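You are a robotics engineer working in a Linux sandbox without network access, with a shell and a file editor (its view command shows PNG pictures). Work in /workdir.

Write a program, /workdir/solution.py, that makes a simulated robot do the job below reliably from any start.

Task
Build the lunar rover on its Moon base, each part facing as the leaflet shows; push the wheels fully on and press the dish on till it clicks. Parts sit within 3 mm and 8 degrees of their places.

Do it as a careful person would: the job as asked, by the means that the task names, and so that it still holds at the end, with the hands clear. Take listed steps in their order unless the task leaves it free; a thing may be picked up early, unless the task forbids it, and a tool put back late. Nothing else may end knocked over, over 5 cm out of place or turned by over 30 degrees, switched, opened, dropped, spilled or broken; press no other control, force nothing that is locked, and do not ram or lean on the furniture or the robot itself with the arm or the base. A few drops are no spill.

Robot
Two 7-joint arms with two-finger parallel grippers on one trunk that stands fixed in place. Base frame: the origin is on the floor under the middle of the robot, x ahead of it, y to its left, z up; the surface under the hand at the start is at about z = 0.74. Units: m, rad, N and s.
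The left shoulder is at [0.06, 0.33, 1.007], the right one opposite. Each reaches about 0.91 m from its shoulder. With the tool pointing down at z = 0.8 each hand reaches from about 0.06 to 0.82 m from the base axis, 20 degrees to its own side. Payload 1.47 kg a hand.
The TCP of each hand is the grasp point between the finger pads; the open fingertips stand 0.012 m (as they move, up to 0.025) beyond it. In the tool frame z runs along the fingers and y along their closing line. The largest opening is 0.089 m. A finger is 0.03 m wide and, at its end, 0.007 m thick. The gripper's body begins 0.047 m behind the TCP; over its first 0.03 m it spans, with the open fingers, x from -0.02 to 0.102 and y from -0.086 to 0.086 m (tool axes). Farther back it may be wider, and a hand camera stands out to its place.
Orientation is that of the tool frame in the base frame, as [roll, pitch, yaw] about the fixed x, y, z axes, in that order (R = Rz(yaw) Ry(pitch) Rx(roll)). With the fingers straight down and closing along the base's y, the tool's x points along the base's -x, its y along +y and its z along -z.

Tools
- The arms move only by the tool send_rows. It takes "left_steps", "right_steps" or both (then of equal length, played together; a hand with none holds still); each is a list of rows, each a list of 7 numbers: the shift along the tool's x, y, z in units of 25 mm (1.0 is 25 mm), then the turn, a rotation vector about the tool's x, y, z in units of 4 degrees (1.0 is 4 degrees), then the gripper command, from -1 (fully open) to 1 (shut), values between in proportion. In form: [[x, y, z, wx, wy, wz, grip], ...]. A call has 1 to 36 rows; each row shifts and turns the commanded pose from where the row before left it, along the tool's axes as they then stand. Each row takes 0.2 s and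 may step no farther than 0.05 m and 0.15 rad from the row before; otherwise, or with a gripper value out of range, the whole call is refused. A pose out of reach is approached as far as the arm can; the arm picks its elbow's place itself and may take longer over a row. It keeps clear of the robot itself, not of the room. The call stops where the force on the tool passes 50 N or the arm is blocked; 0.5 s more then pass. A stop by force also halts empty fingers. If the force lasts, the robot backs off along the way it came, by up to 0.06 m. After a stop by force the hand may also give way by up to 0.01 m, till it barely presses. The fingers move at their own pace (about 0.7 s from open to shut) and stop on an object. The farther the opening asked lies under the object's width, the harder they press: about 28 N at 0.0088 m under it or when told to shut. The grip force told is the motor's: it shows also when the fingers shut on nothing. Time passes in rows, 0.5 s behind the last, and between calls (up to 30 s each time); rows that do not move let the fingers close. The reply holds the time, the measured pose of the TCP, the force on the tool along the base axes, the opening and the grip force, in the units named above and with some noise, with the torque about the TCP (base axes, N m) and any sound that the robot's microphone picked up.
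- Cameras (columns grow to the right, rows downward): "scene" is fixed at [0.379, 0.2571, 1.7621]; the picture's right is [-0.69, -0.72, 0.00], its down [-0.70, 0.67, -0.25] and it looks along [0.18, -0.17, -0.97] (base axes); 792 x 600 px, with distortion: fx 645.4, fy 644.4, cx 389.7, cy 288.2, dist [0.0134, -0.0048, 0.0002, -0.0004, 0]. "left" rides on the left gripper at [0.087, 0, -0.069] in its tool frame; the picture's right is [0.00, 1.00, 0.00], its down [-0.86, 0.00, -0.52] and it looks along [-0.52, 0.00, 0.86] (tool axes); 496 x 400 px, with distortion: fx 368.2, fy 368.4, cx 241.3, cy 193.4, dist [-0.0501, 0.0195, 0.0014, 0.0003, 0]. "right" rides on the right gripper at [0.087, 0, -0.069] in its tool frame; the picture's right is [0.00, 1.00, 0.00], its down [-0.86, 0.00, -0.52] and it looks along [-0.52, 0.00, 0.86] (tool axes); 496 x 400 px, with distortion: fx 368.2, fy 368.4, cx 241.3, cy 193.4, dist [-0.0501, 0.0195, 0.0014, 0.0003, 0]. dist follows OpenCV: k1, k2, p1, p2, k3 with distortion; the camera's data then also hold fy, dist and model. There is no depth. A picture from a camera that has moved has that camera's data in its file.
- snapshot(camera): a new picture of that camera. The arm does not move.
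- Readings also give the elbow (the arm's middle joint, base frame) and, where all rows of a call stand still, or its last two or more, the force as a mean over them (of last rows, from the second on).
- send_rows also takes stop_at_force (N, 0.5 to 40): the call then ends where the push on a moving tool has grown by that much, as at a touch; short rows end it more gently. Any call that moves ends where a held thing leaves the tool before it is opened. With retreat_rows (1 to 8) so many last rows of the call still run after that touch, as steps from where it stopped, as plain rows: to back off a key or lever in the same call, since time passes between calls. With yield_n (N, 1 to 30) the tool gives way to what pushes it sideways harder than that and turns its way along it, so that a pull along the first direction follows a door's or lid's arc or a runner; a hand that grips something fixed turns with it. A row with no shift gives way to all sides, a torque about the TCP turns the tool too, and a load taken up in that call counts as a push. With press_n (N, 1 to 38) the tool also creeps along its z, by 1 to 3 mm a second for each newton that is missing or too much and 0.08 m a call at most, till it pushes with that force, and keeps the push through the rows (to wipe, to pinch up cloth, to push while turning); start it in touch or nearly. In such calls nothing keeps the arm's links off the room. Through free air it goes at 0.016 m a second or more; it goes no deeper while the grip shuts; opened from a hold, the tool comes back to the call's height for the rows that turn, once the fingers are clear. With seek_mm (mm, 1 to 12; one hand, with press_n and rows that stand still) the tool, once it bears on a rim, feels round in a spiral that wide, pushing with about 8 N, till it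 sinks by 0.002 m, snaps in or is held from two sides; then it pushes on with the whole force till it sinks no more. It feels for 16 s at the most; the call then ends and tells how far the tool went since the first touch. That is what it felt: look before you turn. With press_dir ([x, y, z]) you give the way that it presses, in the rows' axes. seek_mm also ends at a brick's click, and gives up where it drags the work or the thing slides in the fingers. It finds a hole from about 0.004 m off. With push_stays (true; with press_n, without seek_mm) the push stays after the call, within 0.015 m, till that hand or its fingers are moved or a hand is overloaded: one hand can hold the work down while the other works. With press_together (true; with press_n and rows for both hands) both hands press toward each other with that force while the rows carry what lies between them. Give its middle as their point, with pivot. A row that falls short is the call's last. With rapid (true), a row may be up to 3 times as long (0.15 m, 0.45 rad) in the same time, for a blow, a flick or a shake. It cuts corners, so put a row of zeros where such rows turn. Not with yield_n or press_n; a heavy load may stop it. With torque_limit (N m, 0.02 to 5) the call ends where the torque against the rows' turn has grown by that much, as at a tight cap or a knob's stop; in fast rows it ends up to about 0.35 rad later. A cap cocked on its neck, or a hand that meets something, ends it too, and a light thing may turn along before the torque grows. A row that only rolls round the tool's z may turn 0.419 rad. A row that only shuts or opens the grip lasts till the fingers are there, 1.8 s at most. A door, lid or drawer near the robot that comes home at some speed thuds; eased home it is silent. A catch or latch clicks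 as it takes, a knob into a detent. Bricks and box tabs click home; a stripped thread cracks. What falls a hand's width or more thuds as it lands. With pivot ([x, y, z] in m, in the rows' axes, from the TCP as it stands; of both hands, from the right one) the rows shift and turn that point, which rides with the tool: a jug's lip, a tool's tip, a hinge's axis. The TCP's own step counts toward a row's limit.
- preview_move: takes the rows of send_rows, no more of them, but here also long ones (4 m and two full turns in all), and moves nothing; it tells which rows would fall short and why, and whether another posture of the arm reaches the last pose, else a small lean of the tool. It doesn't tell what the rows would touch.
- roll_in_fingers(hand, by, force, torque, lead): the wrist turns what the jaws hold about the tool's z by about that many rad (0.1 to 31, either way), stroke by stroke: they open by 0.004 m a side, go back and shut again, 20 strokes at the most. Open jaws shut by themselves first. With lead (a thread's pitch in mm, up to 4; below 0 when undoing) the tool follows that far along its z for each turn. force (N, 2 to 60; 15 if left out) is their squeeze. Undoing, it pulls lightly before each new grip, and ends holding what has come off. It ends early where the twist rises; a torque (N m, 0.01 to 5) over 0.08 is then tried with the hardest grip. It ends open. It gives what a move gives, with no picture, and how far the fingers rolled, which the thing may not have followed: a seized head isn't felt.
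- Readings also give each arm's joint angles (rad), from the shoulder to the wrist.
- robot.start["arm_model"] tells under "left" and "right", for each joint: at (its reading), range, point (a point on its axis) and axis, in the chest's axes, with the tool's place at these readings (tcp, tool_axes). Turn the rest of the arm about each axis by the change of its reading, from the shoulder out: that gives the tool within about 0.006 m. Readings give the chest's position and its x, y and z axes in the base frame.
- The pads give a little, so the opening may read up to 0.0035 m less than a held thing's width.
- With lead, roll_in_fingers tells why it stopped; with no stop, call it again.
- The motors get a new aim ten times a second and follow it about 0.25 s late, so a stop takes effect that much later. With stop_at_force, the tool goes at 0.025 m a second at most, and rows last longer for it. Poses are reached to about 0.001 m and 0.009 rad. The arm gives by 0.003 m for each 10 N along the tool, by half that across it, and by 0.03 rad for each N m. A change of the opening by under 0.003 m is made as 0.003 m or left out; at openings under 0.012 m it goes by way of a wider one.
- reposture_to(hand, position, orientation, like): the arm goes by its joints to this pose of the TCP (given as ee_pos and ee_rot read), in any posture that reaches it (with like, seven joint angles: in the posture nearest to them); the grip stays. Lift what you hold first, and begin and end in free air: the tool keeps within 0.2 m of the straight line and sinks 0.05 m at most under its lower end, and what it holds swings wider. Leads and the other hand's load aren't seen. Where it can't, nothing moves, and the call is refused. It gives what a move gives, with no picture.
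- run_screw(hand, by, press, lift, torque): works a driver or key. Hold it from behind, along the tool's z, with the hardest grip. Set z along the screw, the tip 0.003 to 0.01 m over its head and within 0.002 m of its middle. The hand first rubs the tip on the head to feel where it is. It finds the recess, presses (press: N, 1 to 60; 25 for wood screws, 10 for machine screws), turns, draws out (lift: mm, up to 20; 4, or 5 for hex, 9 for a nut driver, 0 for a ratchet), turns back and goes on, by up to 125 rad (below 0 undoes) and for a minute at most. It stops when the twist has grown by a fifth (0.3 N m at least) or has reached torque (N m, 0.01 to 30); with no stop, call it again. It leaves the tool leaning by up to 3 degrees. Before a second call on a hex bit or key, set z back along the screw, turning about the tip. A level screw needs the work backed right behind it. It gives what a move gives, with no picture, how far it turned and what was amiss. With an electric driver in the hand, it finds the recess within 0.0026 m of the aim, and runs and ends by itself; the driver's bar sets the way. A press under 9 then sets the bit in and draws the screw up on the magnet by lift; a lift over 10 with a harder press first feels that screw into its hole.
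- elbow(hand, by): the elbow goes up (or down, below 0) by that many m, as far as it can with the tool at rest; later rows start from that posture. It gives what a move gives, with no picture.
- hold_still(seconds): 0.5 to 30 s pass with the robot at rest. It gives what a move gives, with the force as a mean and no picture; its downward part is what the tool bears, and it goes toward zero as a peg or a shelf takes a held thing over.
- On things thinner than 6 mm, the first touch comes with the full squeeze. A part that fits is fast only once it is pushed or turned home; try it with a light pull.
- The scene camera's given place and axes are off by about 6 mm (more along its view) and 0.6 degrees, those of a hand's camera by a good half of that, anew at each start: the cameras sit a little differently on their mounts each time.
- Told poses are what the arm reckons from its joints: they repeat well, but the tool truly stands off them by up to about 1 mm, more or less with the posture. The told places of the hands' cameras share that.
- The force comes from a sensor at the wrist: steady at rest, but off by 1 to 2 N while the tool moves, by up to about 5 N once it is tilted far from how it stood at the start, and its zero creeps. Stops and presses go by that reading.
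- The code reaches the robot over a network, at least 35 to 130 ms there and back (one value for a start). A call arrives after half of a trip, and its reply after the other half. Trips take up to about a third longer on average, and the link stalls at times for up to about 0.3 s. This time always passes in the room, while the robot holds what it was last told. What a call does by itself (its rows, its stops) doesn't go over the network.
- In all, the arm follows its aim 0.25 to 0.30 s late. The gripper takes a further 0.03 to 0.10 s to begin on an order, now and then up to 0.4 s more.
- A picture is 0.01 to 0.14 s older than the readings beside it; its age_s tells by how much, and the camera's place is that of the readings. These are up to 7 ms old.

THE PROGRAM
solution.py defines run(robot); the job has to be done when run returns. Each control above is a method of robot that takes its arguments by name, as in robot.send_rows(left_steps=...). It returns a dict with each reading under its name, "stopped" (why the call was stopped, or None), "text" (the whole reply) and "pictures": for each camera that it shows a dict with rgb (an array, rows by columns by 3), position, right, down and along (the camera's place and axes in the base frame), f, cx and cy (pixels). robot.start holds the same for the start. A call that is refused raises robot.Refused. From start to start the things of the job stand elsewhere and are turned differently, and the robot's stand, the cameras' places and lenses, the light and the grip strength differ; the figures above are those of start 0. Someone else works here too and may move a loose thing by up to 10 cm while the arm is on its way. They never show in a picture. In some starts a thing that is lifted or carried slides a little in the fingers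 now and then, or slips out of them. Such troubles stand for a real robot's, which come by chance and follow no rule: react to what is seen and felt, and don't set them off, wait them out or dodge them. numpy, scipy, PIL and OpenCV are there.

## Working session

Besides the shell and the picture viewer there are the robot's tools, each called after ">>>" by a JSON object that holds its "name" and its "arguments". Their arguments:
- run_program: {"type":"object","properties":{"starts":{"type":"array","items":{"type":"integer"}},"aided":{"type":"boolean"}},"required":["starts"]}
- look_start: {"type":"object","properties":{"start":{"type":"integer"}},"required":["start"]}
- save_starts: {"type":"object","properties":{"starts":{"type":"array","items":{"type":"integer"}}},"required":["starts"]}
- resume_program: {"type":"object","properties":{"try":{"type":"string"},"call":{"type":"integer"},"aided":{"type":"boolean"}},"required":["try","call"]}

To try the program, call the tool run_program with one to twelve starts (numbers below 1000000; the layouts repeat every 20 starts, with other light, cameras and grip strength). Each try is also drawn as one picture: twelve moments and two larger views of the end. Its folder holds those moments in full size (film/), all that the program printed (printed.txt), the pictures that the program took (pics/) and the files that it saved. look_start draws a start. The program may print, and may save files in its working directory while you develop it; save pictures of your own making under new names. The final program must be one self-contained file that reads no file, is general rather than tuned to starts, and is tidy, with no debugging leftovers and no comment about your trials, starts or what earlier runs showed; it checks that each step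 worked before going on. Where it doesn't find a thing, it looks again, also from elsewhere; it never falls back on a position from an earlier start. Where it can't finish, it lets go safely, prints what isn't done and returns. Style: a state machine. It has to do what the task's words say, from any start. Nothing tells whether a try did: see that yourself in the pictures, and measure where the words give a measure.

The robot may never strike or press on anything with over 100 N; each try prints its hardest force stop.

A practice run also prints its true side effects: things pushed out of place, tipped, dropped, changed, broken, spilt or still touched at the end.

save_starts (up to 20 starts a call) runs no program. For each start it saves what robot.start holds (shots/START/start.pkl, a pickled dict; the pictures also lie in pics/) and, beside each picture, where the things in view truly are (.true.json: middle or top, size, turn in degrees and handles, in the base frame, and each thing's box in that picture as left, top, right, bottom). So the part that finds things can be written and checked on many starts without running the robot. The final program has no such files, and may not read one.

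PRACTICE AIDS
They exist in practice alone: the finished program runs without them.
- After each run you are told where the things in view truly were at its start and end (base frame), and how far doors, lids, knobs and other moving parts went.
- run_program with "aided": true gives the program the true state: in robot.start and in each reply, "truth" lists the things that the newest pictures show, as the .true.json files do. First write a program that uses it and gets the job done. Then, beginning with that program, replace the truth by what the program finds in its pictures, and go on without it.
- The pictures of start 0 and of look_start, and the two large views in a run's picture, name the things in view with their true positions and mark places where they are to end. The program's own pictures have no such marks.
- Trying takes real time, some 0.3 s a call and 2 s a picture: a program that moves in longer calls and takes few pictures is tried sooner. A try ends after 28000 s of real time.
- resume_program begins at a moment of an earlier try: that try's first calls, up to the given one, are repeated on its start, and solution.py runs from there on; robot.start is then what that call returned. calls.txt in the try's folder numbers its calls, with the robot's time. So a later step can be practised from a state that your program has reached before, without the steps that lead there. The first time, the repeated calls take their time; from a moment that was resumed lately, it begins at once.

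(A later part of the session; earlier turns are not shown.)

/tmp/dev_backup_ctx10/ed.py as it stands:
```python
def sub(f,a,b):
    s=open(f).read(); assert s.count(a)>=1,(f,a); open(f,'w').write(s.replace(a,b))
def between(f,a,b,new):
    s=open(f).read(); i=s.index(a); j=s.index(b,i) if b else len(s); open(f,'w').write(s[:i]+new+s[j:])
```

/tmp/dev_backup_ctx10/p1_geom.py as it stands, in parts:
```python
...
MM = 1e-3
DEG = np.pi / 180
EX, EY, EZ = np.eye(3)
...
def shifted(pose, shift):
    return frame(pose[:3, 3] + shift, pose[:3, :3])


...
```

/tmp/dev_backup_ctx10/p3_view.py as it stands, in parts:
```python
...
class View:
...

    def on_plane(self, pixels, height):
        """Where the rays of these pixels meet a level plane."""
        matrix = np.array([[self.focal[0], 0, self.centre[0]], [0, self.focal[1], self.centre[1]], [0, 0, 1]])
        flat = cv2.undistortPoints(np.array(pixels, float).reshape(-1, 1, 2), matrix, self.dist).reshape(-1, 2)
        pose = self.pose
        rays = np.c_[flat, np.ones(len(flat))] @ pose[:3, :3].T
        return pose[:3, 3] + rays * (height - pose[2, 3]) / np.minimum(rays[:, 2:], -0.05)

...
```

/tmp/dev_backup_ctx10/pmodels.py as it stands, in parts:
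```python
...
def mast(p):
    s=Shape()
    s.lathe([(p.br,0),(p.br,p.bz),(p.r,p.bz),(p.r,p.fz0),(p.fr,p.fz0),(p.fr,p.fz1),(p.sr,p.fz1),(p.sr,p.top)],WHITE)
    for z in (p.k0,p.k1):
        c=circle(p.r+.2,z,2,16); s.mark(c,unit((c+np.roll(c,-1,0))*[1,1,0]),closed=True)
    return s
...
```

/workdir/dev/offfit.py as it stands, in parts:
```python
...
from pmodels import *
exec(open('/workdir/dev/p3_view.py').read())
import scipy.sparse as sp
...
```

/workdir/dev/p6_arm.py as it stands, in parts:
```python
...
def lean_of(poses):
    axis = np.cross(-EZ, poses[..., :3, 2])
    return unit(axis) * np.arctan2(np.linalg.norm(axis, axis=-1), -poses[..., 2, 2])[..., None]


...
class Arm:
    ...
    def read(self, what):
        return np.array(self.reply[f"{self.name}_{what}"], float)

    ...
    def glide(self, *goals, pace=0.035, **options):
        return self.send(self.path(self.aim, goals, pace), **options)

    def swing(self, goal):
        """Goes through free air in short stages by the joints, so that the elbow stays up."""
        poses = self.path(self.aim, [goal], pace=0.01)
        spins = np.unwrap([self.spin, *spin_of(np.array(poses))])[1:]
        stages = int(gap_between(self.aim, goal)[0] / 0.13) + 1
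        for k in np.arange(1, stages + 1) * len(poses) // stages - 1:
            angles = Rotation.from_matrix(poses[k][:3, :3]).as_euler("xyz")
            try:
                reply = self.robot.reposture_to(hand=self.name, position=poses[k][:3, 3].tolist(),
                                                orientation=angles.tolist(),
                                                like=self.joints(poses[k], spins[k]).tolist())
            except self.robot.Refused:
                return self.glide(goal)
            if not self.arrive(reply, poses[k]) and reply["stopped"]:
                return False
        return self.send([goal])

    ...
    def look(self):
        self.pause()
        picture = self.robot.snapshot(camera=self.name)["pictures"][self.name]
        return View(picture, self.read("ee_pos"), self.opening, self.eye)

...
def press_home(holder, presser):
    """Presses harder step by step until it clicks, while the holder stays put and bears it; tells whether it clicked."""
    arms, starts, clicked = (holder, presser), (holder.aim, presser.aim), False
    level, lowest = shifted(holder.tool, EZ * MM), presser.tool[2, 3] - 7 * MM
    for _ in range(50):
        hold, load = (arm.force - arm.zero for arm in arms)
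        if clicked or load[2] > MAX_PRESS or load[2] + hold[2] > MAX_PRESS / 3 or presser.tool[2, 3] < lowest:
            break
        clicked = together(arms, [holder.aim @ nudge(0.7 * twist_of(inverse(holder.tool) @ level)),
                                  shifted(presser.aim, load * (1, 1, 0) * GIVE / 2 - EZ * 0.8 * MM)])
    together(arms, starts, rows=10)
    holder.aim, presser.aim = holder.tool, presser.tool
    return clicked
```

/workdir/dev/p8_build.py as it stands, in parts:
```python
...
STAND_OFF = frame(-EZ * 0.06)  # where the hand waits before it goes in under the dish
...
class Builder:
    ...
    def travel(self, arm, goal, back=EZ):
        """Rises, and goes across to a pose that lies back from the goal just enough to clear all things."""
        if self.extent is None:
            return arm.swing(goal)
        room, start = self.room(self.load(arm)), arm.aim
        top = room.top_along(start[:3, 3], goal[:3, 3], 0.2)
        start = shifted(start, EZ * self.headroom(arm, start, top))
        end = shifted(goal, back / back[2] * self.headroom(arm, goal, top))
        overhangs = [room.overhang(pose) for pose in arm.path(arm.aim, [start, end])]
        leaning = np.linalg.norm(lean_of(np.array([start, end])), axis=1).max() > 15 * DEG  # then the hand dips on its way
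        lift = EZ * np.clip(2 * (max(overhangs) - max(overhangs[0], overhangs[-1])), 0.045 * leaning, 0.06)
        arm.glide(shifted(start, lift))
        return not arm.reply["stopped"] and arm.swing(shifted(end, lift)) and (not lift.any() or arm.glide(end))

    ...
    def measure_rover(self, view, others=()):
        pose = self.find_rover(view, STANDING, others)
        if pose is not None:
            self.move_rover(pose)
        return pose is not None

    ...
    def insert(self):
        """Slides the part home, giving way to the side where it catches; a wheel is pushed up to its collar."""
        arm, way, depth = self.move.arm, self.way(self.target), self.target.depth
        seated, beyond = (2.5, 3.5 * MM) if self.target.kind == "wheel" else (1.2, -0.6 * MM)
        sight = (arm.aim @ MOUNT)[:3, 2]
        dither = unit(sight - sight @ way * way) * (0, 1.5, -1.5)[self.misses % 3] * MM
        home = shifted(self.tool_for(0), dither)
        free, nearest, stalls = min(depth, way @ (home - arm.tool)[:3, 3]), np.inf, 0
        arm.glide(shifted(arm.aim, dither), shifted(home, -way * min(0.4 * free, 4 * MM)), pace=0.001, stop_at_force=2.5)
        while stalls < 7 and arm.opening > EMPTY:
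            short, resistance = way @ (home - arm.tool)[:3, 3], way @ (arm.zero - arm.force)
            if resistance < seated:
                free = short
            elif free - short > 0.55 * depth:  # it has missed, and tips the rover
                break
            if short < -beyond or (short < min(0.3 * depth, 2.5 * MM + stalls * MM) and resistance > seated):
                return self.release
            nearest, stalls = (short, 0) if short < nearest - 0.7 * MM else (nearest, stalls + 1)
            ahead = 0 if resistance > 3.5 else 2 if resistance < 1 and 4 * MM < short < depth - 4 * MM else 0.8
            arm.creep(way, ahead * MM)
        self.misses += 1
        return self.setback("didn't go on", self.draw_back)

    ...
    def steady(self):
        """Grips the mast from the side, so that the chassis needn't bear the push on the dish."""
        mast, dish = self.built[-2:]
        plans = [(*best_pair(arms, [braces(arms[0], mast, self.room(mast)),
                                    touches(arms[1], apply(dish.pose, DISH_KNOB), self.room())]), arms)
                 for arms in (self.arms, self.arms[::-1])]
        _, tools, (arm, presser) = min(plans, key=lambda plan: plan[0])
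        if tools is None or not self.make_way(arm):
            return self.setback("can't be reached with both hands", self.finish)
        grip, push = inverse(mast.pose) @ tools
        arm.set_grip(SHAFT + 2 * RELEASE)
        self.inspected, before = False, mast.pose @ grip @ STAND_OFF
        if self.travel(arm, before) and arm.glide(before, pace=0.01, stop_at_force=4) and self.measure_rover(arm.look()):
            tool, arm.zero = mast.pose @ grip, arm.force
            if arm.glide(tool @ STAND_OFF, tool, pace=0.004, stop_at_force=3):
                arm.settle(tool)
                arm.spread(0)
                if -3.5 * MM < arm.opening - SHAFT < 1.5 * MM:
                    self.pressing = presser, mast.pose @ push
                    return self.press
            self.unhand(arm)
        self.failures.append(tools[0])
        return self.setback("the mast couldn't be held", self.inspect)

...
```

```bash
cd /workdir/dev && python3 - <<'E'
from ed import *
between('p3_view.py','    def on_plane(','    def ',"@@@") if False else None
s=open('p3_view.py').read(); i=s.index('    def on_plane('); j=s.index('-0.05)\n\n',i)+len('-0.05)\n\n'); open('p3_view.py','w').write(s[:i]+s[j:])
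sub('p8_build.py','''        leaning = np.linalg.norm(lean_of(np.array([start, end])), axis=1).max() > 15 * DEG  # then the hand dips on its way
        lift = EZ * np.clip(2 * (max(overhangs) - max(overhangs[0], overhangs[-1])), 0.045 * leaning, 0.06)
''','''        lift = EZ * np.clip(2 * (max(overhangs) - max(overhangs[0], overhangs[-1])), arm.dip(end), 0.06)
''')
sub('p6_arm.py','''    def swing(self, goal):
''','''    def dip(self, goal):
        """How far the hand may sink in a swing: it does where it leans far or the elbow has swung out."""
        lean = np.linalg.norm(lean_of(np.array([self.aim, goal])), axis=1).max()
        return 0.045 if lean > 28 * DEG or abs(self.read("joint angles")[2]) > 0.7 else 0.0

    def swing(self, goal):
''')
sub('p6_arm.py','"""Presses harder step by step until it clicks, while the holder stays put and bears it; tells whether it clicked."""','"""Presses harder step by step while the holder stays put and bears it; tells whether it clicked."""')
sub('p8_build.py','''        arm.glide(shifted(arm.aim, dither), shifted(home, -way * min(0.4 * free, 4 * MM)), pace=0.001, stop_at_force=2.5)
''','''        nearly = shifted(home, -way * min(0.4 * free, 4 * MM))
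        arm.glide(shifted(arm.aim, dither), nearly, pace=0.001, stop_at_force=2.5)
''')
sub('p8_build.py','''        self.inspected, before = False, mast.pose @ grip @ STAND_OFF
        if self.travel(arm, before) and arm.glide(before, pace=0.01, stop_at_force=4) and self.measure_rover(arm.look()):
''','''        self.inspected, before = False, mast.pose @ grip @ STAND_OFF
        ready = self.travel(arm, before) and arm.glide(before, pace=0.01, stop_at_force=4)
        if ready and self.measure_rover(arm.look()):
''')
E
./build.sh; awk 'length>120{print FILENAME": "FNR": "length}' p[0-9]_*.py; sed -n 1,60p p3_view.py; grep -n "#" p[0-9]_*.py | grep -v "# ---" | cut -c1-170
```

```text
2200 ../solution.py
# ---------------------------------------------------------------- pictures

class View:
    """A hand camera's picture, with its lens and the pose of the tool that carried it."""

    def __init__(self, picture, position, opening, eye):
        self.rgb = blur(picture["rgb"], 0.6)
        self.size = np.array(self.rgb.shape[1::-1])
        self.focal = np.array([picture["f"], picture.get("fy", picture["f"])], float)
        self.centre = np.array([picture["cx"], picture["cy"]], float)
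        self.dist = np.array(picture.get("dist", np.zeros(5)), float)
        axes = Rotation.from_matrix(np.array([picture["right"], picture["down"], picture["along"]], float).T)
        self.tool = frame(position, axes.as_matrix() @ MOUNT[:3, :3].T)
        self.opening, self.eye = opening, eye

    @property
    def pose(self):
        return self.tool @ MOUNT @ self.eye

    def blockers(self, things=()):
        """The triangles of the fingers and of these things, in the camera's axes."""
        to_camera = inverse(self.pose)
        return np.concatenate([apply(to_camera @ self.tool, fingers_shape(self.opening).tris)]
                              + [apply(to_camera @ thing.pose, thing.shape.tris) for thing in things])

    def pixels(self, points):
        """Pixels of points given in the camera's axes."""
        depth = np.maximum(points[..., 2], 1e-3)
        x, y = np.clip(points[..., 0] / depth, -1.2, 1.2), np.clip(points[..., 1] / depth, -1.2, 1.2)
        k1, k2, p1, p2, k3 = self.dist
        rr = x * x + y * y
        gain = 1 + rr * (k1 + rr * (k2 + rr * k3))
        return np.stack([x * gain + 2 * p1 * x * y + p2 * (rr + 2 * x * x),
                         y * gain + p1 * (rr + 2 * y * y) + 2 * p2 * x * y], -1) * self.focal + self.centre

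    def project(self, points):
        return self.pixels(apply(inverse(self.pose), points))

    def inside(self, pixels, border=3):
        return np.all((pixels >= border) & (pixels <= self.size - 1 - border), -1)

    @cached_property
    def edges(self):
        """For eight directions, how clearly each pixel lies on or next to an edge across that direction."""
        gx, gy = (cv2.Sobel(self.rgb, -1, k, 1 - k, scale=1 / 8) for k in (1, 0))
        xx, xy, yy = (np.sum(a * b, 2) for a, b in ((gx, gx), (gx, gy), (gy, gy)))
        energy, heading = xx + yy, np.arctan2(2 * xy, xx - yy)
        clear = energy / (energy + (0.06 * (self.rgb.mean(2) + 40)) ** 2)
        maps = [clear * np.maximum(np.cos(heading - k * np.pi / 4), 0) ** 2 for k in range(8)]
        return np.array([blur(item, 0.8) for item in maps])

    @cached_property
    def tint(self):
        """Red and blue against green, as logarithms."""
        return np.log((self.rgb[..., ::2] + 8) / (self.rgb[..., 1:2] + 8))

    @cached_property
    def paints(self):
        """For each paint, how much each pixel looks like it."""
        red, blue, light = self.tint[..., 0], self.tint[..., 1], self.rgb.max(2)
p2_models.py:2:# Every part has its origin under the middle of its socket; +y is the rover's rear.
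p2_models.py:110:FLOORS = (TABLE, TABLE + 4 * MM)  # the table's top and the trays' floor
p2_models.py:140:    weight = 1.15 * volumes @ tris.sum(1) / (4 * volumes.sum())  # the socket at the origin is hollow
p2_models.py:194:SAG = {"fender": frame((0.3 * MM, 0, 0.55 * MM), rot(EY * 4.5 * DEG))}  # a fender's weight leans it on its stud
p5_find.py:5:MARGIN = 62  # cells round the grid, for the largest part to lie on
p5_find.py:6:STANDING = (4, 4, 0.1, 0.1, 0.1, 5)  # slack of a thing that stands on a known floor: mm and degrees
p5_find.py:7:ANY_WAY = (3, 3, 3, 6, 6, 6)  # and of one that may lie askew
p5_find.py:8:IN_HAND = (3, 0.3, 3, 0.7, 5, 0.7)  # and of one between the fingers, in the tool's axes
p5_find.py:9:SURE = dict.fromkeys(SHAPES, 0.35) | {"seat": 0.28, "mast": 0.17}  # the least score of a part from near by
p5_find.py:10:FALLEN = 0.85  # the uprightness under which a part has fallen over
p5_find.py:11:LIKELY = 0.13  # the least score of something worth a closer look
p5_find.py:66:        self.lost = []  # parts that are sought, where they were last seen
p5_find.py:166:        bare = self.wood & self.table & (np.cumsum(self.table, 0) * CELL > 0.045)  # its front face looks like its top
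p5_find.py:218:            propped = [np.eye(4)] * (kind == "fender")  # its tray keeps a fender from leaning over
p6_arm.py:4:GIVE = 0.3 * MM  # how far the arm gives for each newton
p6_arm.py:5:MAX_PRESS = 39  # N
p6_arm.py:41:        self.zero = np.zeros(3)  # what the wrist read before its last touch
p7_plan.py:3:# Where each part can be held: closing axis, middle of the grip (mm), width (mm), and a cost.
p7_plan.py:14:# Holds for parts that have fallen over.
p7_plan.py:28:SPREAD = 5 * MM  # how far each finger stands off a part before the grip
p7_plan.py:29:RELEASE = 3.5 * MM  # and after it
p7_plan.py:32:HAND_GAP = 0.04  # the least room between the two arms
p7_plan.py:33:SHAFT = 11.8 * MM  # the mast's width
p7_plan.py:156:        backed = tools.copy()  # where a leaning hand comes in from
p7_plan.py:179:        if watch is not None:  # the camera should look at the chassis, not past it
p7_plan.py:258:    room.floor = TABLE + 0.025  # the pegs in the trays
p8_build.py:3:SURVEY = {"left": ((0.44, 0.12, 5), (0.66, 0.14, 24), (0.66, 0.40, 22), (0.44, 0.42, 5)),  # x, y and slant
p8_build.py:5:SEEN = 0.3  # the least support of something that is there
p8_build.py:6:GATE = 4 * MM  # how far before its stud, axle or socket a part is lined up
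p8_build.py:7:DISH_KNOB = EZ * 37 * MM  # where shut fingertips meet a dish that hasn't clicked yet
p8_build.py:8:STAND_OFF = frame(-EZ * 0.06)  # where the hand waits before it goes in under the dish
p8_build.py:20:        self.met = []  # all parts that have been seen
p8_build.py:21:        self.loose, self.unsure = [], []  # those that lie about, and those that need a look all round
p8_build.py:22:        self.doubts, self.failures = [], []  # things that weren't as thought, and tool poses that did no good
p8_build.py:24:        self.place = self.places[0]  # the leaflet's step in hand
p8_build.py:25:        self.move = self.target = None  # the move in hand, and where it goes: that step's place or a bare spot
p8_build.py:26:        self.held = None  # the pose of the held part in the tool's axes
p8_build.py:27:        self.pressing = None  # the arm that presses the dish, and its tool's pose for that
p8_build.py:269:        for rest in rests(kind) + attitudes(kind) * (kind == "dish"):  # a dish set on its rim tips upright
p8_build.py:485:            elif free - short > 0.55 * depth:  # it has missed, and tips the rover
```

```bash
cd /workdir/dev && cat p4_fit.py | sed -n 1,120p; grep -n "open(\|pickle\|truth\|\.true\|import " ../solution.py
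```

```text
# ---------------------------------------------------------------- fitting shapes to pictures

def slopes(trace, local, view):
    """How far each point of a trace moves across its edge with each of the shape's six motions."""
    steps = view.pixels(apply(local, trace.points)[:, None] + 1e-5 * np.eye(3)) - trace.pixels[:, None]
    slope = np.einsum("nki,ni->nk", steps, trace.normal) / 1e-5 @ local[:3, :3]
    return np.c_[slope, np.cross(trace.points, slope)]


def match(trace, view, sigma):
    """The offset of the picture's edge from each point of a trace, and how much to trust it."""
    limit = max(2.0, np.ceil(2.5 * sigma))
    offsets = np.arange(-limit, limit + 0.01, 0.5)
    step, level = trace.contrast(view, offsets)
    strength = (step / (level + 40))[:, 1:-1]
    clear = strength ** 2 / (strength ** 2 + 0.08 ** 2)
    clear *= (step[:, 1:-1] >= step[:, :-2]) & (step[:, 1:-1] > step[:, 2:])
    best = np.argmax(clear * np.sqrt(strength) * np.exp(-0.5 * (offsets[1:-1] / sigma) ** 2), 1)
    rows = np.arange(len(best))
    before, peak, after = (step[rows, best + k] for k in range(3))
    vertex = 0.25 * (before - after) / np.minimum(before - 2 * peak + after, -1e-6)
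    offset = offsets[best + 1] + np.clip(vertex, -0.5, 0.5)
    return offset, clear[rows, best] * np.exp(-0.5 * (offset / sigma) ** 2)


def refine(shape, pose, views, slack, others=(), prior=None, sigmas=(3, 2, 1.5, 1, 0.8)):
    """Fits a shape's pose to the views' edges; slack is how far it may go (mm and degrees, own axes).

    Gives the pose and its support: the share of the shape's edges that the pictures bear out.
    """
    stiffness = np.diag(1 / (np.array(slack, float) * np.repeat((MM, DEG), 3)) ** 2)
    blockers = [view.blockers(others) if others is not None else np.zeros((0, 3, 3)) for view in views]
    to_prior, support = inverse(pose if prior is None else prior), 0.0
    for sigma in sigmas:
        normal, pull = stiffness.copy(), -stiffness @ twist_of(to_prior @ pose)
        found = expected = 0.0
        for view, blocker in zip(views, blockers):
            local = inverse(view.pose) @ pose
            trace = Trace(shape, local, view, blocker)
            if len(trace.points) < 8:
                continue
            offset, trust = match(trace, view, sigma)
            slope = slopes(trace, local, view)
            weighted = slope.T * (trust * trace.weight) / max(sigma, 1.0) ** 2
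            normal += weighted @ slope
            pull += weighted @ offset
            found += trust @ trace.weight
            expected += trace.weight.sum()
        pose = pose @ nudge(np.linalg.solve(normal, pull))
        support = found / (expected + 5)
    return pose, support


def shift_scores(maps, layers, pixels, weight, reach):
    """The weighted sum of maps[layer] over the pixels, for each shift of them all by up to reach."""
    steps = np.arange(-reach, reach + 1)
    x, y = (np.clip(np.rint(pixels[:, k, None]).astype(int) + steps, 0, maps.shape[2 - k] - 1) for k in (0, 1))
    return np.tensordot(weight, maps[layers[:, None, None], y[:, :, None], x[:, None, :]], 1)


def edge_scores(trace, view, reach):
    layers = np.rint(np.arctan2(trace.normal[:, 1], trace.normal[:, 0]) * 8 / np.pi).astype(int) % 8
    return shift_scores(view.edges, layers, trace.pixels, trace.weight / (trace.weight.sum() + 5), reach)


def best_shift(scores):
    row, column = np.unravel_index(np.argmax(scores), scores.shape)
    return scores[row, column], np.array([column, row]) - len(scores) // 2


def slide(pose, point, view, shift, normal=EZ):
    """Moves a pose within a plane so that this point of it goes by that many pixels in the view."""
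    basis = np.linalg.svd(normal[None])[2][1:]
    pixel = view.project(point)
    slope = (view.project(point + MM * basis) - pixel) / MM
    return shifted(pose, np.linalg.lstsq(slope.T, shift, rcond=0.15)[0] @ basis)


def locate(shape, pose, view, slack, others=(), reach=20, turns=(0,), axis=EZ, shifts=(np.zeros(3),), tries=1):
    """Finds a shape near a pose, and gives its pose and support.

    Tries these shifts and turns about the axis, each up to reach pixels across it; refines the best.
    """
    blockers, to_camera, trials = view.blockers(others), inverse(view.pose), []
    for angle, offset in product(turns, shifts):
        turned = frame(pose[:3, 3] + offset, rot(axis * angle * DEG) @ pose[:3, :3])
        trace = Trace(shape, to_camera @ turned, view, blockers, 4)
        if len(trace.points) >= 8:
            score, shift = best_shift(edge_scores(trace, view, reach))
            trials.append((score, slide(turned, apply(turned, trace.points.mean(0)), view, shift, axis)))
    starts = [pose] + [start for _, start in sorted(trials, key=lambda trial: -trial[0])[:tries]]
    return max((refine(shape, start, [view], slack, others) for start in starts), key=lambda fit: fit[1])


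def locate_in(axes, thing, view, slack, others=(), **search):
    """locate with the slack and the turns counted about other axes than the thing's own."""
    offset = inverse(axes) @ thing.pose
    axes, support = locate(Shape().add(thing.shape, offset), axes, view, slack, others, **search)
    return axes @ offset, support


def painted(shape, pose, view, others=()):
    """How well a shape's paints agree with the view, and how much of the shape shows."""
    skin = Skin(shape, inverse(view.pose) @ pose, view, view.blockers(others))
    return skin.scores(view, 0).item(), skin.shown


def calibrate(views):
    """How the camera truly sits on its mount, from the open fingers in these views; None if they don't show."""
    view = copy(views[0])
    view.rgb, view.tool, view.eye = np.max([item.rgb for item in views], 0), inverse(MOUNT), np.eye(4)
    marks = Shape().add(finger_marks(np.mean([item.opening for item in views])), view.tool)
    slack, nominal = (3, 3, 3, 0.3, 0.3, 0.3), np.eye(4)
    starts = [frame((x * MM, y * MM, 0)) for x in (-4, 0, 4) for y in (-4, 0, 4)]
    pose, support = max((refine(marks, start, [view], slack, None, nominal, (9, 6, 4, 3, 2, 1.5, 1, 1))
                         for start in starts), key=lambda fit: fit[1])
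    return inverse(pose) if support > 0.5 else None
1:from collections import Counter
2:from copy import copy
3:from dataclasses import dataclass
4:from functools import cached_property, lru_cache
5:from itertools import product
7:import cv2
8:import numpy as np
9:from numpy.linalg import inv as inverse
10:from scipy.spatial import ConvexHull
11:from scipy.spatial.transform import Rotation
```

```bash
cd /workdir; ls; wc -l solution.py; python3 -c "import ast;ast.parse(open('solution.py').read())"; md5sum solution.py; sed -n 1,80p solution.py
```

```text
__pycache__
dev
pics
runs
shots
solution.py
start0
2200 solution.py
abaa446b05cd6f3510da8b6675a7d749  solution.py
from collections import Counter
from copy import copy
from dataclasses import dataclass
from functools import cached_property, lru_cache
from itertools import product

import cv2
import numpy as np
from numpy.linalg import inv as inverse
from scipy.spatial import ConvexHull
from scipy.spatial.transform import Rotation

MM = 1e-3
DEG = np.pi / 180
EX, EY, EZ = np.eye(3)


# ---------------------------------------------------------------- poses

def frame(position=(0, 0, 0), rotation=None):
    """4 x 4 pose from a position and a rotation matrix."""
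    pose = np.eye(4)
    pose[:3, 3] = position
    if rotation is not None:
        pose[:3, :3] = rotation
    return pose


def rot(vectors):
    vectors = np.array(vectors, float)
    return Rotation.from_rotvec(vectors.reshape(-1, 3)).as_matrix().reshape(vectors.shape + (3,))


def rotvec(matrix):
    return Rotation.from_matrix(matrix[:3, :3]).as_rotvec()


def planar(x, y, z, yaw=0.0):
    return frame((x, y, z), rot(EZ * yaw))


def shifted(pose, shift):
    return frame(pose[:3, 3] + shift, pose[:3, :3])


def apply(pose, points):
    return np.asarray(points) @ pose[:3, :3].T + pose[:3, 3]


def nudge(twist):
    """Pose from a shift and a rotation vector."""
    return frame(twist[:3], rot(twist[3:]))


def twist_of(pose):
    return np.r_[pose[:3, 3], rotvec(pose)]


def gap_between(pose, other):
    """How far apart two poses are: in m and in rad."""
    twist = twist_of(inverse(pose) @ other)
    return np.linalg.norm(twist[:3]), np.linalg.norm(twist[3:])


def yaw_of(pose):
    return float(np.arctan2(pose[1, 0], pose[0, 0]))


def wrap(angle, period=2 * np.pi):
    return (angle + period / 2) % period - period / 2


def unit(vectors):
    return vectors / np.maximum(np.linalg.norm(vectors, axis=-1, keepdims=True), 1e-12)


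# ---------------------------------------------------------------- shapes

WHITE, GREY, BLACK, ORANGE, BLUE, GOLD = range(6)
```

>>> {"name": "run_program", "arguments": {"starts": [401,404,412,413,415,416]}}

```text
start 401: the program ran to its end; ended at 1005 s after 748 calls; force stops 0; side effects: none; picture: runs/036_start401/film.png
truly, at the start (base frame, m): moon base middle [0.587, 0.032, 0.756], turned -105.0 degrees; rover chassis middle [0.568, 0.374, 0.77], turned -96.0 degrees; rover wheel middle [0.495, -0.14, 0.77], turned -118.0 degrees; orange fender middle [0.585, -0.143, 0.758], turned -90.0 degrees; rover wheel middle [0.495, -0.19, 0.77], turned -118.0 degrees; orange fender middle [0.585, -0.216, 0.758], turned -90.0 degrees; rover wheel middle [0.495, -0.24, 0.77], turned -118.0 degrees; orange fender middle [0.68, -0.143, 0.758], turned -90.0 degrees; rover wheel middle [0.495, -0.29, 0.77], turned -118.0 degrees; orange fender middle [0.68, -0.216, 0.758], turned -90.0 degrees; blue rover seat middle [0.545, 0.263, 0.767], turned -96.0 degrees; blue rover seat middle [0.609, 0.257, 0.767], turned -96.0 degrees; black console middle [0.485, 0.272, 0.764], turned -96.0 degrees; gold camera middle [0.674, 0.25, 0.763], turned -96.0 degrees; antenna mast middle [0.69, -0.293, 0.777], turned -90.0 degrees; gold dish antenna middle [0.63, -0.304, 0.761], turned -47.0 degrees
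truly, at the end (base frame, m): moon base middle [0.587, 0.032, 0.756], turned -105.0 degrees; rover chassis middle [0.58, 0.034, 0.782], turned -105.0 degrees; rover wheel middle [0.507, -0.004, 0.786], turned -44.0 degrees; orange fender middle [0.664, 0.06, 0.804], turned 75.0 degrees; rover wheel middle [0.667, 0.068, 0.786], turned -36.0 degrees; orange fender middle [0.509, 0.005, 0.804], turned -105.0 degrees; rover wheel middle [0.639, -0.038, 0.786], turned -34.0 degrees; orange fender middle [0.641, -0.03, 0.804], turned -105.0 degrees; rover wheel middle [0.535, 0.102, 0.786], turned -42.0 degrees; orange fender middle [0.533, 0.094, 0.804], turned 75.0 degrees; blue rover seat middle [0.603, 0.007, 0.813], turned -105.0 degrees; blue rover seat middle [0.613, 0.047, 0.813], turned -105.0 degrees; black console middle [0.567, 0.037, 0.81], turned -105.0 degrees; gold camera middle [0.478, 0.036, 0.809], turned -105.0 degrees; antenna mast middle [0.494, 0.082, 0.823], turned 76.0 degrees; gold dish antenna middle [0.494, 0.082, 0.865], turned -150.0 degrees
The rover is built.

start 404: the program ran to its end; ended at 1067 s after 774 calls; force stops 0; side effects: none; picture: runs/036_start404/film.png
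truly, at the start (base frame, m): moon base middle [0.595, 0.064, 0.756], turned -102.0 degrees; rover chassis middle [0.571, 0.376, 0.77], turned -90.0 degrees; rover wheel middle [0.495, -0.14, 0.77], turned -106.0 degrees; orange fender middle [0.585, -0.143, 0.758], turned -90.0 degrees; rover wheel middle [0.495, -0.19, 0.77], turned -106.0 degrees; orange fender middle [0.585, -0.216, 0.758], turned -90.0 degrees; rover wheel middle [0.495, -0.24, 0.77], turned -106.0 degrees; orange fender middle [0.68, -0.143, 0.758], turned -90.0 degrees; rover wheel middle [0.495, -0.29, 0.77], turned -106.0 degrees; orange fender middle [0.68, -0.216, 0.758], turned -90.0 degrees; blue rover seat middle [0.558, 0.264, 0.767], turned -90.0 degrees; blue rover seat middle [0.623, 0.264, 0.767], turned -90.0 degrees; black console middle [0.498, 0.268, 0.764], turned -90.0 degrees; gold camera middle [0.687, 0.264, 0.763], turned -90.0 degrees; antenna mast middle [0.69, -0.293, 0.777], turned -90.0 degrees; gold dish antenna middle [0.595, -0.291, 0.761], turned -90.0 degrees
truly, at the end (base frame, m): moon base middle [0.595, 0.064, 0.756], turned -102.0 degrees; rover chassis middle [0.588, 0.066, 0.782], turned -102.0 degrees; rover wheel middle [0.673, 0.104, 0.786], turned -33.0 degrees; orange fender middle [0.671, 0.095, 0.804], turned 78.0 degrees; rover wheel middle [0.541, 0.133, 0.786], turned -44.0 degrees; orange fender middle [0.519, 0.034, 0.804], turned -102.0 degrees; rover wheel middle [0.517, 0.025, 0.786], turned -42.0 degrees; orange fender middle [0.651, 0.005, 0.804], turned -102.0 degrees; rover wheel middle [0.65, -0.004, 0.786], turned -32.0 degrees; orange fender middle [0.539, 0.124, 0.804], turned 78.0 degrees; blue rover seat middle [0.621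, 0.08, 0.813], turned -103.0 degrees; blue rover seat middle [0.612, 0.04, 0.813], turned -102.0 degrees; black console middle [0.576, 0.069, 0.81], turned -102.0 degrees; gold camera middle [0.486, 0.064, 0.809], turned -102.0 degrees; antenna mast middle [0.499, 0.11, 0.823], turned -104.0 degrees; gold dish antenna middle [0.499, 0.11, 0.865], turned 6.0 degrees
The rover is built.

start 412: the program ran to its end; ended at 1157 s after 849 calls; force stops 0; side effects: none; picture: runs/036_start412/film.png
truly, at the start (base frame, m): moon base middle [0.505, 0.021, 0.756], turned 57.0 degrees; rover chassis middle [0.537, 0.319, 0.77], turned -90.0 degrees; rover wheel middle [0.445, -0.19, 0.77], turned -114.0 degrees; orange fender middle [0.535, -0.193, 0.758], turned -90.0 degrees; rover wheel middle [0.445, -0.24, 0.77], turned -114.0 degrees; orange fender middle [0.535, -0.266, 0.758], turned -90.0 degrees; rover wheel middle [0.445, -0.29, 0.77], turned -114.0 degrees; orange fender middle [0.63, -0.193, 0.758], turned -90.0 degrees; rover wheel middle [0.445, -0.34, 0.77], turned -114.0 degrees; orange fender middle [0.63, -0.266, 0.758], turned -90.0 degrees; blue rover seat middle [0.525, 0.207, 0.767], turned -90.0 degrees; blue rover seat middle [0.59, 0.207, 0.767], turned -90.0 degrees; black console middle [0.465, 0.21, 0.764], turned -90.0 degrees; gold camera middle [0.654, 0.207, 0.763], turned -90.0 degrees; antenna mast middle [0.64, -0.343, 0.777], turned -90.0 degrees; gold dish antenna middle [0.573, -0.342, 0.761], turned -19.0 degrees
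truly, at the end (base frame, m): moon base middle [0.505, 0.021, 0.756], turned 57.0 degrees; rover chassis middle [0.511, 0.017, 0.782], turned 57.0 degrees; rover wheel middle [0.532, -0.062, 0.786], turned 117.0 degrees; orange fender middle [0.473, 0.097, 0.804], turned 57.0 degrees; rover wheel middle [0.418, 0.012, 0.786], turned 123.0 degrees; orange fender middle [0.423, 0.019, 0.804], turned -123.0 degrees; rover wheel middle [0.478, 0.104, 0.786], turned 126.0 degrees; orange fender middle [0.537, -0.055, 0.804], turned -123.0 degrees; rover wheel middle [0.592, 0.03, 0.786], turned 117.0 degrees; orange fender middle [0.587, 0.023, 0.804], turned 57.0 degrees; blue rover seat middle [0.475, 0.016, 0.813], turned 58.0 degrees; blue rover seat middle [0.498, 0.051, 0.813], turned 57.0 degrees; black console middle [0.522, 0.01, 0.81], turned 57.0 degrees; gold camera middle [0.607, -0.016, 0.809], turned 57.0 degrees; antenna mast middle [0.579, -0.055, 0.823], turned 58.0 degrees; gold dish antenna middle [0.579, -0.055, 0.865], turned 125.0 degrees
dish: the grip failed
The rover is built.

start 413: the program ran to its end; ended at 990 s after 761 calls; force stops 0; side effects: none; picture: runs/036_start413/film.png
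truly, at the start (base frame, m): moon base middle [0.52, 0.039, 0.756], turned -81.0 degrees; rover chassis middle [0.528, 0.354, 0.77], turned -94.0 degrees; rover wheel middle [0.445, -0.14, 0.77], turned -107.0 degrees; orange fender middle [0.535, -0.143, 0.758], turned -90.0 degrees; rover wheel middle [0.445, -0.19, 0.77], turned -107.0 degrees; orange fender middle [0.535, -0.216, 0.758], turned -90.0 degrees; rover wheel middle [0.445, -0.24, 0.77], turned -107.0 degrees; orange fender middle [0.63, -0.143, 0.758], turned -90.0 degrees; rover wheel middle [0.445, -0.29, 0.77], turned -107.0 degrees; orange fender middle [0.63, -0.216, 0.758], turned -90.0 degrees; blue rover seat middle [0.508, 0.243, 0.767], turned -94.0 degrees; blue rover seat middle [0.572, 0.238, 0.767], turned -94.0 degrees; black console middle [0.448, 0.25, 0.764], turned -94.0 degrees; gold camera middle [0.637, 0.234, 0.763], turned -94.0 degrees; antenna mast middle [0.64, -0.293, 0.777], turned -90.0 degrees; gold dish antenna middle [0.537, -0.313, 0.761], turned -112.0 degrees
truly, at the end (base frame, m): moon base middle [0.52, 0.039, 0.756], turned -81.0 degrees; rover chassis middle [0.512, 0.038, 0.782], turned -80.0 degrees; rover wheel middle [0.443, 0.082, 0.786], turned -17.0 degrees; orange fender middle [0.445, 0.074, 0.804], turned 100.0 degrees; rover wheel middle [0.461, -0.026, 0.786], turned -18.0 degrees; orange fender middle [0.46, -0.018, 0.804], turned -80.0 degrees; rover wheel middle [0.577, 0.105, 0.786], turned -8.0 degrees; orange fender middle [0.594, 0.005, 0.804], turned -80.0 degrees; rover wheel middle [0.595, -0.003, 0.786], turned -8.0 degrees; orange fender middle [0.579, 0.096, 0.804], turned 100.0 degrees; blue rover seat middle [0.538, 0.063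, 0.813], turned -81.0 degrees; blue rover seat middle [0.544, 0.022, 0.813], turned -81.0 degrees; black console middle [0.5, 0.036, 0.81], turned -81.0 degrees; gold camera middle [0.418, -0.002, 0.809], turned -80.0 degrees; antenna mast middle [0.413, 0.046, 0.823], turned -75.0 degrees; gold dish antenna middle [0.413, 0.046, 0.865], turned -7.0 degrees
camera: slid in the fingers
The rover is built.

start 415: the program ran to its end; ended at 1031 s after 742 calls; force stops 0; side effects: none; picture: runs/036_start415/film.png
truly, at the start (base frame, m): moon base middle [0.525, 0.037, 0.756], turned -104.0 degrees; rover chassis middle [0.519, 0.368, 0.77], turned 85.0 degrees; rover wheel middle [0.452, -0.148, 0.77], turned -112.0 degrees; orange fender middle [0.541, -0.16, 0.758], turned -95.0 degrees; rover wheel middle [0.447, -0.198, 0.77], turned -112.0 degrees; orange fender middle [0.534, -0.232, 0.758], turned -95.0 degrees; rover wheel middle [0.442, -0.248, 0.77], turned -112.0 degrees; orange fender middle [0.636, -0.169, 0.758], turned -95.0 degrees; rover wheel middle [0.438, -0.298, 0.77], turned -112.0 degrees; orange fender middle [0.629, -0.241, 0.758], turned -95.0 degrees; blue rover seat middle [0.535, 0.237, 0.767], turned -86.0 degrees; blue rover seat middle [0.599, 0.242, 0.767], turned -86.0 degrees; black console middle [0.475, 0.235, 0.764], turned -86.0 degrees; gold camera middle [0.664, 0.247, 0.763], turned -86.0 degrees; antenna mast middle [0.631, -0.319, 0.777], turned -95.0 degrees; gold dish antenna middle [0.537, -0.308, 0.761], turned -95.0 degrees
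truly, at the end (base frame, m): moon base middle [0.525, 0.037, 0.756], turned -104.0 degrees; rover chassis middle [0.517, 0.039, 0.782], turned -104.0 degrees; rover wheel middle [0.578, -0.032, 0.786], turned -31.0 degrees; orange fender middle [0.579, -0.024, 0.804], turned -104.0 degrees; rover wheel middle [0.603, 0.074, 0.786], turned -31.0 degrees; orange fender middle [0.447, 0.008, 0.804], turned -104.0 degrees; rover wheel middle [0.471, 0.106, 0.786], turned -41.0 degrees; orange fender middle [0.469, 0.098, 0.804], turned 76.0 degrees; rover wheel middle [0.446, 0.0, 0.786], turned 167.0 degrees; orange fender middle [0.601, 0.066, 0.804], turned 76.0 degrees; blue rover seat middle [0.551, 0.052, 0.813], turned -104.0 degrees; blue rover seat middle [0.541, 0.011, 0.813], turned -104.0 degrees; black console middle [0.505, 0.041, 0.81], turned -104.0 degrees; gold camera middle [0.416, 0.038, 0.809], turned -104.0 degrees; antenna mast middle [0.43, 0.085, 0.823], turned 71.0 degrees; gold dish antenna middle [0.43, 0.085, 0.865], turned -3.0 degrees
The rover is built.

start 416: the program ran to its end; ended at 973 s after 755 calls; force stops 0; side effects: none; picture: runs/036_start416/film.png
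truly, at the start (base frame, m): moon base middle [0.537, -0.041, 0.756], turned -86.0 degrees; rover chassis middle [0.479, 0.257, 0.77], turned -92.0 degrees; rover wheel middle [0.395, -0.24, 0.77], turned -106.0 degrees; orange fender middle [0.485, -0.243, 0.758], turned -90.0 degrees; rover wheel middle [0.395, -0.29, 0.77], turned -106.0 degrees; orange fender middle [0.485, -0.316, 0.758], turned -90.0 degrees; rover wheel middle [0.395, -0.34, 0.77], turned -106.0 degrees; orange fender middle [0.58, -0.243, 0.758], turned -90.0 degrees; rover wheel middle [0.395, -0.39, 0.77], turned -106.0 degrees; orange fender middle [0.58, -0.316, 0.758], turned -90.0 degrees; blue rover seat middle [0.462, 0.145, 0.767], turned -92.0 degrees; blue rover seat middle [0.527, 0.143, 0.767], turned -92.0 degrees; black console middle [0.402, 0.151, 0.764], turned -92.0 degrees; gold camera middle [0.592, 0.14, 0.763], turned -92.0 degrees; antenna mast middle [0.59, -0.393, 0.777], turned -90.0 degrees; gold dish antenna middle [0.495, -0.391, 0.761], turned -90.0 degrees
truly, at the end (base frame, m): moon base middle [0.537, -0.041, 0.756], turned -86.0 degrees; rover chassis middle [0.529, -0.042, 0.782], turned -86.0 degrees; rover wheel middle [0.601, 0.018, 0.786], turned -24.0 degrees; orange fender middle [0.607, -0.083, 0.804], turned -86.0 degrees; rover wheel middle [0.466, 0.009, 0.786], turned -35.0 degrees; orange fender middle [0.466, 0.001, 0.804], turned 94.0 degrees; rover wheel middle [0.472, -0.1, 0.786], turned -37.0 degrees; orange fender middle [0.472, -0.092, 0.804], turned -86.0 degrees; rover wheel middle [0.608, -0.092, 0.786], turned -26.0 degrees; orange fender middle [0.602, 0.01, 0.804], turned 94.0 degrees; blue rover seat middle [0.56,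 -0.061, 0.813], turned -87.0 degrees; blue rover seat middle [0.558, -0.019, 0.813], turned -86.0 degrees; black console middle [0.517, -0.043, 0.81], turned -87.0 degrees; gold camera middle [0.432, -0.072, 0.809], turned -86.0 degrees; antenna mast middle [0.433, -0.024, 0.823], turned 96.0 degrees; gold dish antenna middle [0.433, -0.024, 0.865], turned 20.0 degrees
The rover is built.
```

```bash
cd /workdir; md5sum solution.py; ls runs | tail -8; cat runs/036_start413/printed.txt
```

```text
abaa446b05cd6f3510da8b6675a7d749  solution.py
035_start410
035_start419
036_start401
036_start404
036_start412
036_start413
036_start415
036_start416
camera: slid in the fingers
The rover is built.
```

View /workdir/runs/036_start413/film.png

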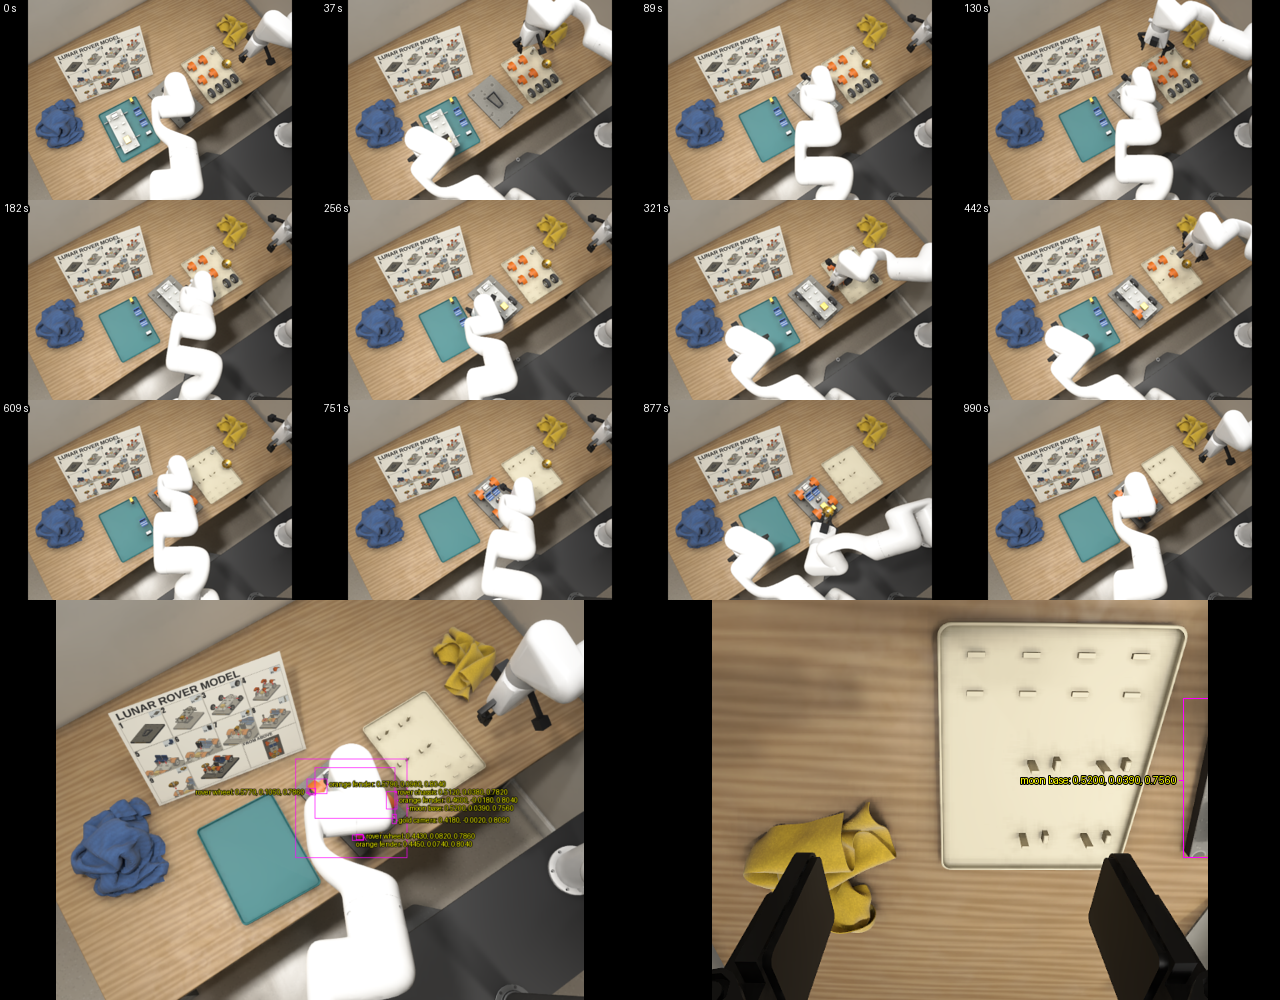

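```bash
cd /workdir; grep -n -i "mast" solution.py | head -60; ls runs/036_start413 runs/036_start413/pics | head -30; ls runs/036_start413/pics | tail -12
```

```text
301:def mast_shape():
316:          "seat": seat_shape(), "console": console_shape(), "camera": camera_shape(), "mast": mast_shape(),
318:ROUND = {"wheel": EX, "mast": EZ, "dish": EZ}
418:            stud("camera", 24, -103), stud("mast", -24, -103),
419:            Place("dish", "mast", frame(EZ * 58 * MM), -EZ, 7.2 * MM)]
745:SURE = dict.fromkeys(SHAPES, 0.35) | {"seat": 0.28, "mast": 0.17}  # the least score of a part from near by
946:        for kind in ("chassis", "wheel", "fender", "seat", "dish", "camera", "console", "mast"):
1279:    "mast": [(EY, (0, 0, 28), 11.8, 0), (EY, (0, 0, 56.5), 16, 3)],
1293:    "mast": [(EY, (0, 0, 44), 11.8, 1), (EY, (0, 0, 6), 19, 3)],
1301:SHAFT = 11.8 * MM  # the mast's width
1523:def braces(arm, mast, room):
1524:    """The tool poses that grip the mast from the side, just under its collar, each with its cost."""
1525:    room, found = room.around(mast.cloud), []
1529:        tool = frame(apply(mast.pose, EZ * height * MM) + axes[:, 2] * (depth * MM - finger_reach(SHAFT)), axes)
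1744:        """Lets go of the mast and draws the hand out from under the dish."""
1788:        if self.target.host == "mast":
1789:            mast = self.built[-1]
1790:            mast.pose = locate(mast.shape, mast.pose, view, (0.4, 0.4, 0.3, 1.5, 1.5, 1), [thing], reach=6)[0]
2124:        """Grips the mast from the side, so that the chassis needn't bear the push on the dish."""
2125:        mast, dish = self.built[-2:]
2126:        plans = [(*best_pair(arms, [braces(arms[0], mast, self.room(mast)),
2132:        grip, push = inverse(mast.pose) @ tools
2134:        self.inspected, before = False, mast.pose @ grip @ STAND_OFF
2137:            tool, arm.zero = mast.pose @ grip, arm.force
2142:                    self.pressing = presser, mast.pose @ push
2146:        return self.setback("the mast couldn't be held", self.inspect)
2149:        """Presses the dish down on the held mast until it clicks."""
runs/036_start413:
calls.txt
film
film.png
pics
printed.txt
solution.py

runs/036_start413/pics:
000_left.json
000_left.png
000_right.json
000_right.png
000_scene.json
000_scene.png
007_left.json
007_left.png
011_left.json
011_left.png
017_left.json
017_left.png
023_left.json
023_left.png
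033_right.json
033_right.png
037_right.json
037_right.png
043_right.json
043_right.png
049_right.json
712_right.json
712_right.png
716_right.json
716_right.png
726_right.json
726_right.png
734_right.json
734_right.png
787_left.json
787_left.png
801_right.json
801_right.png
```

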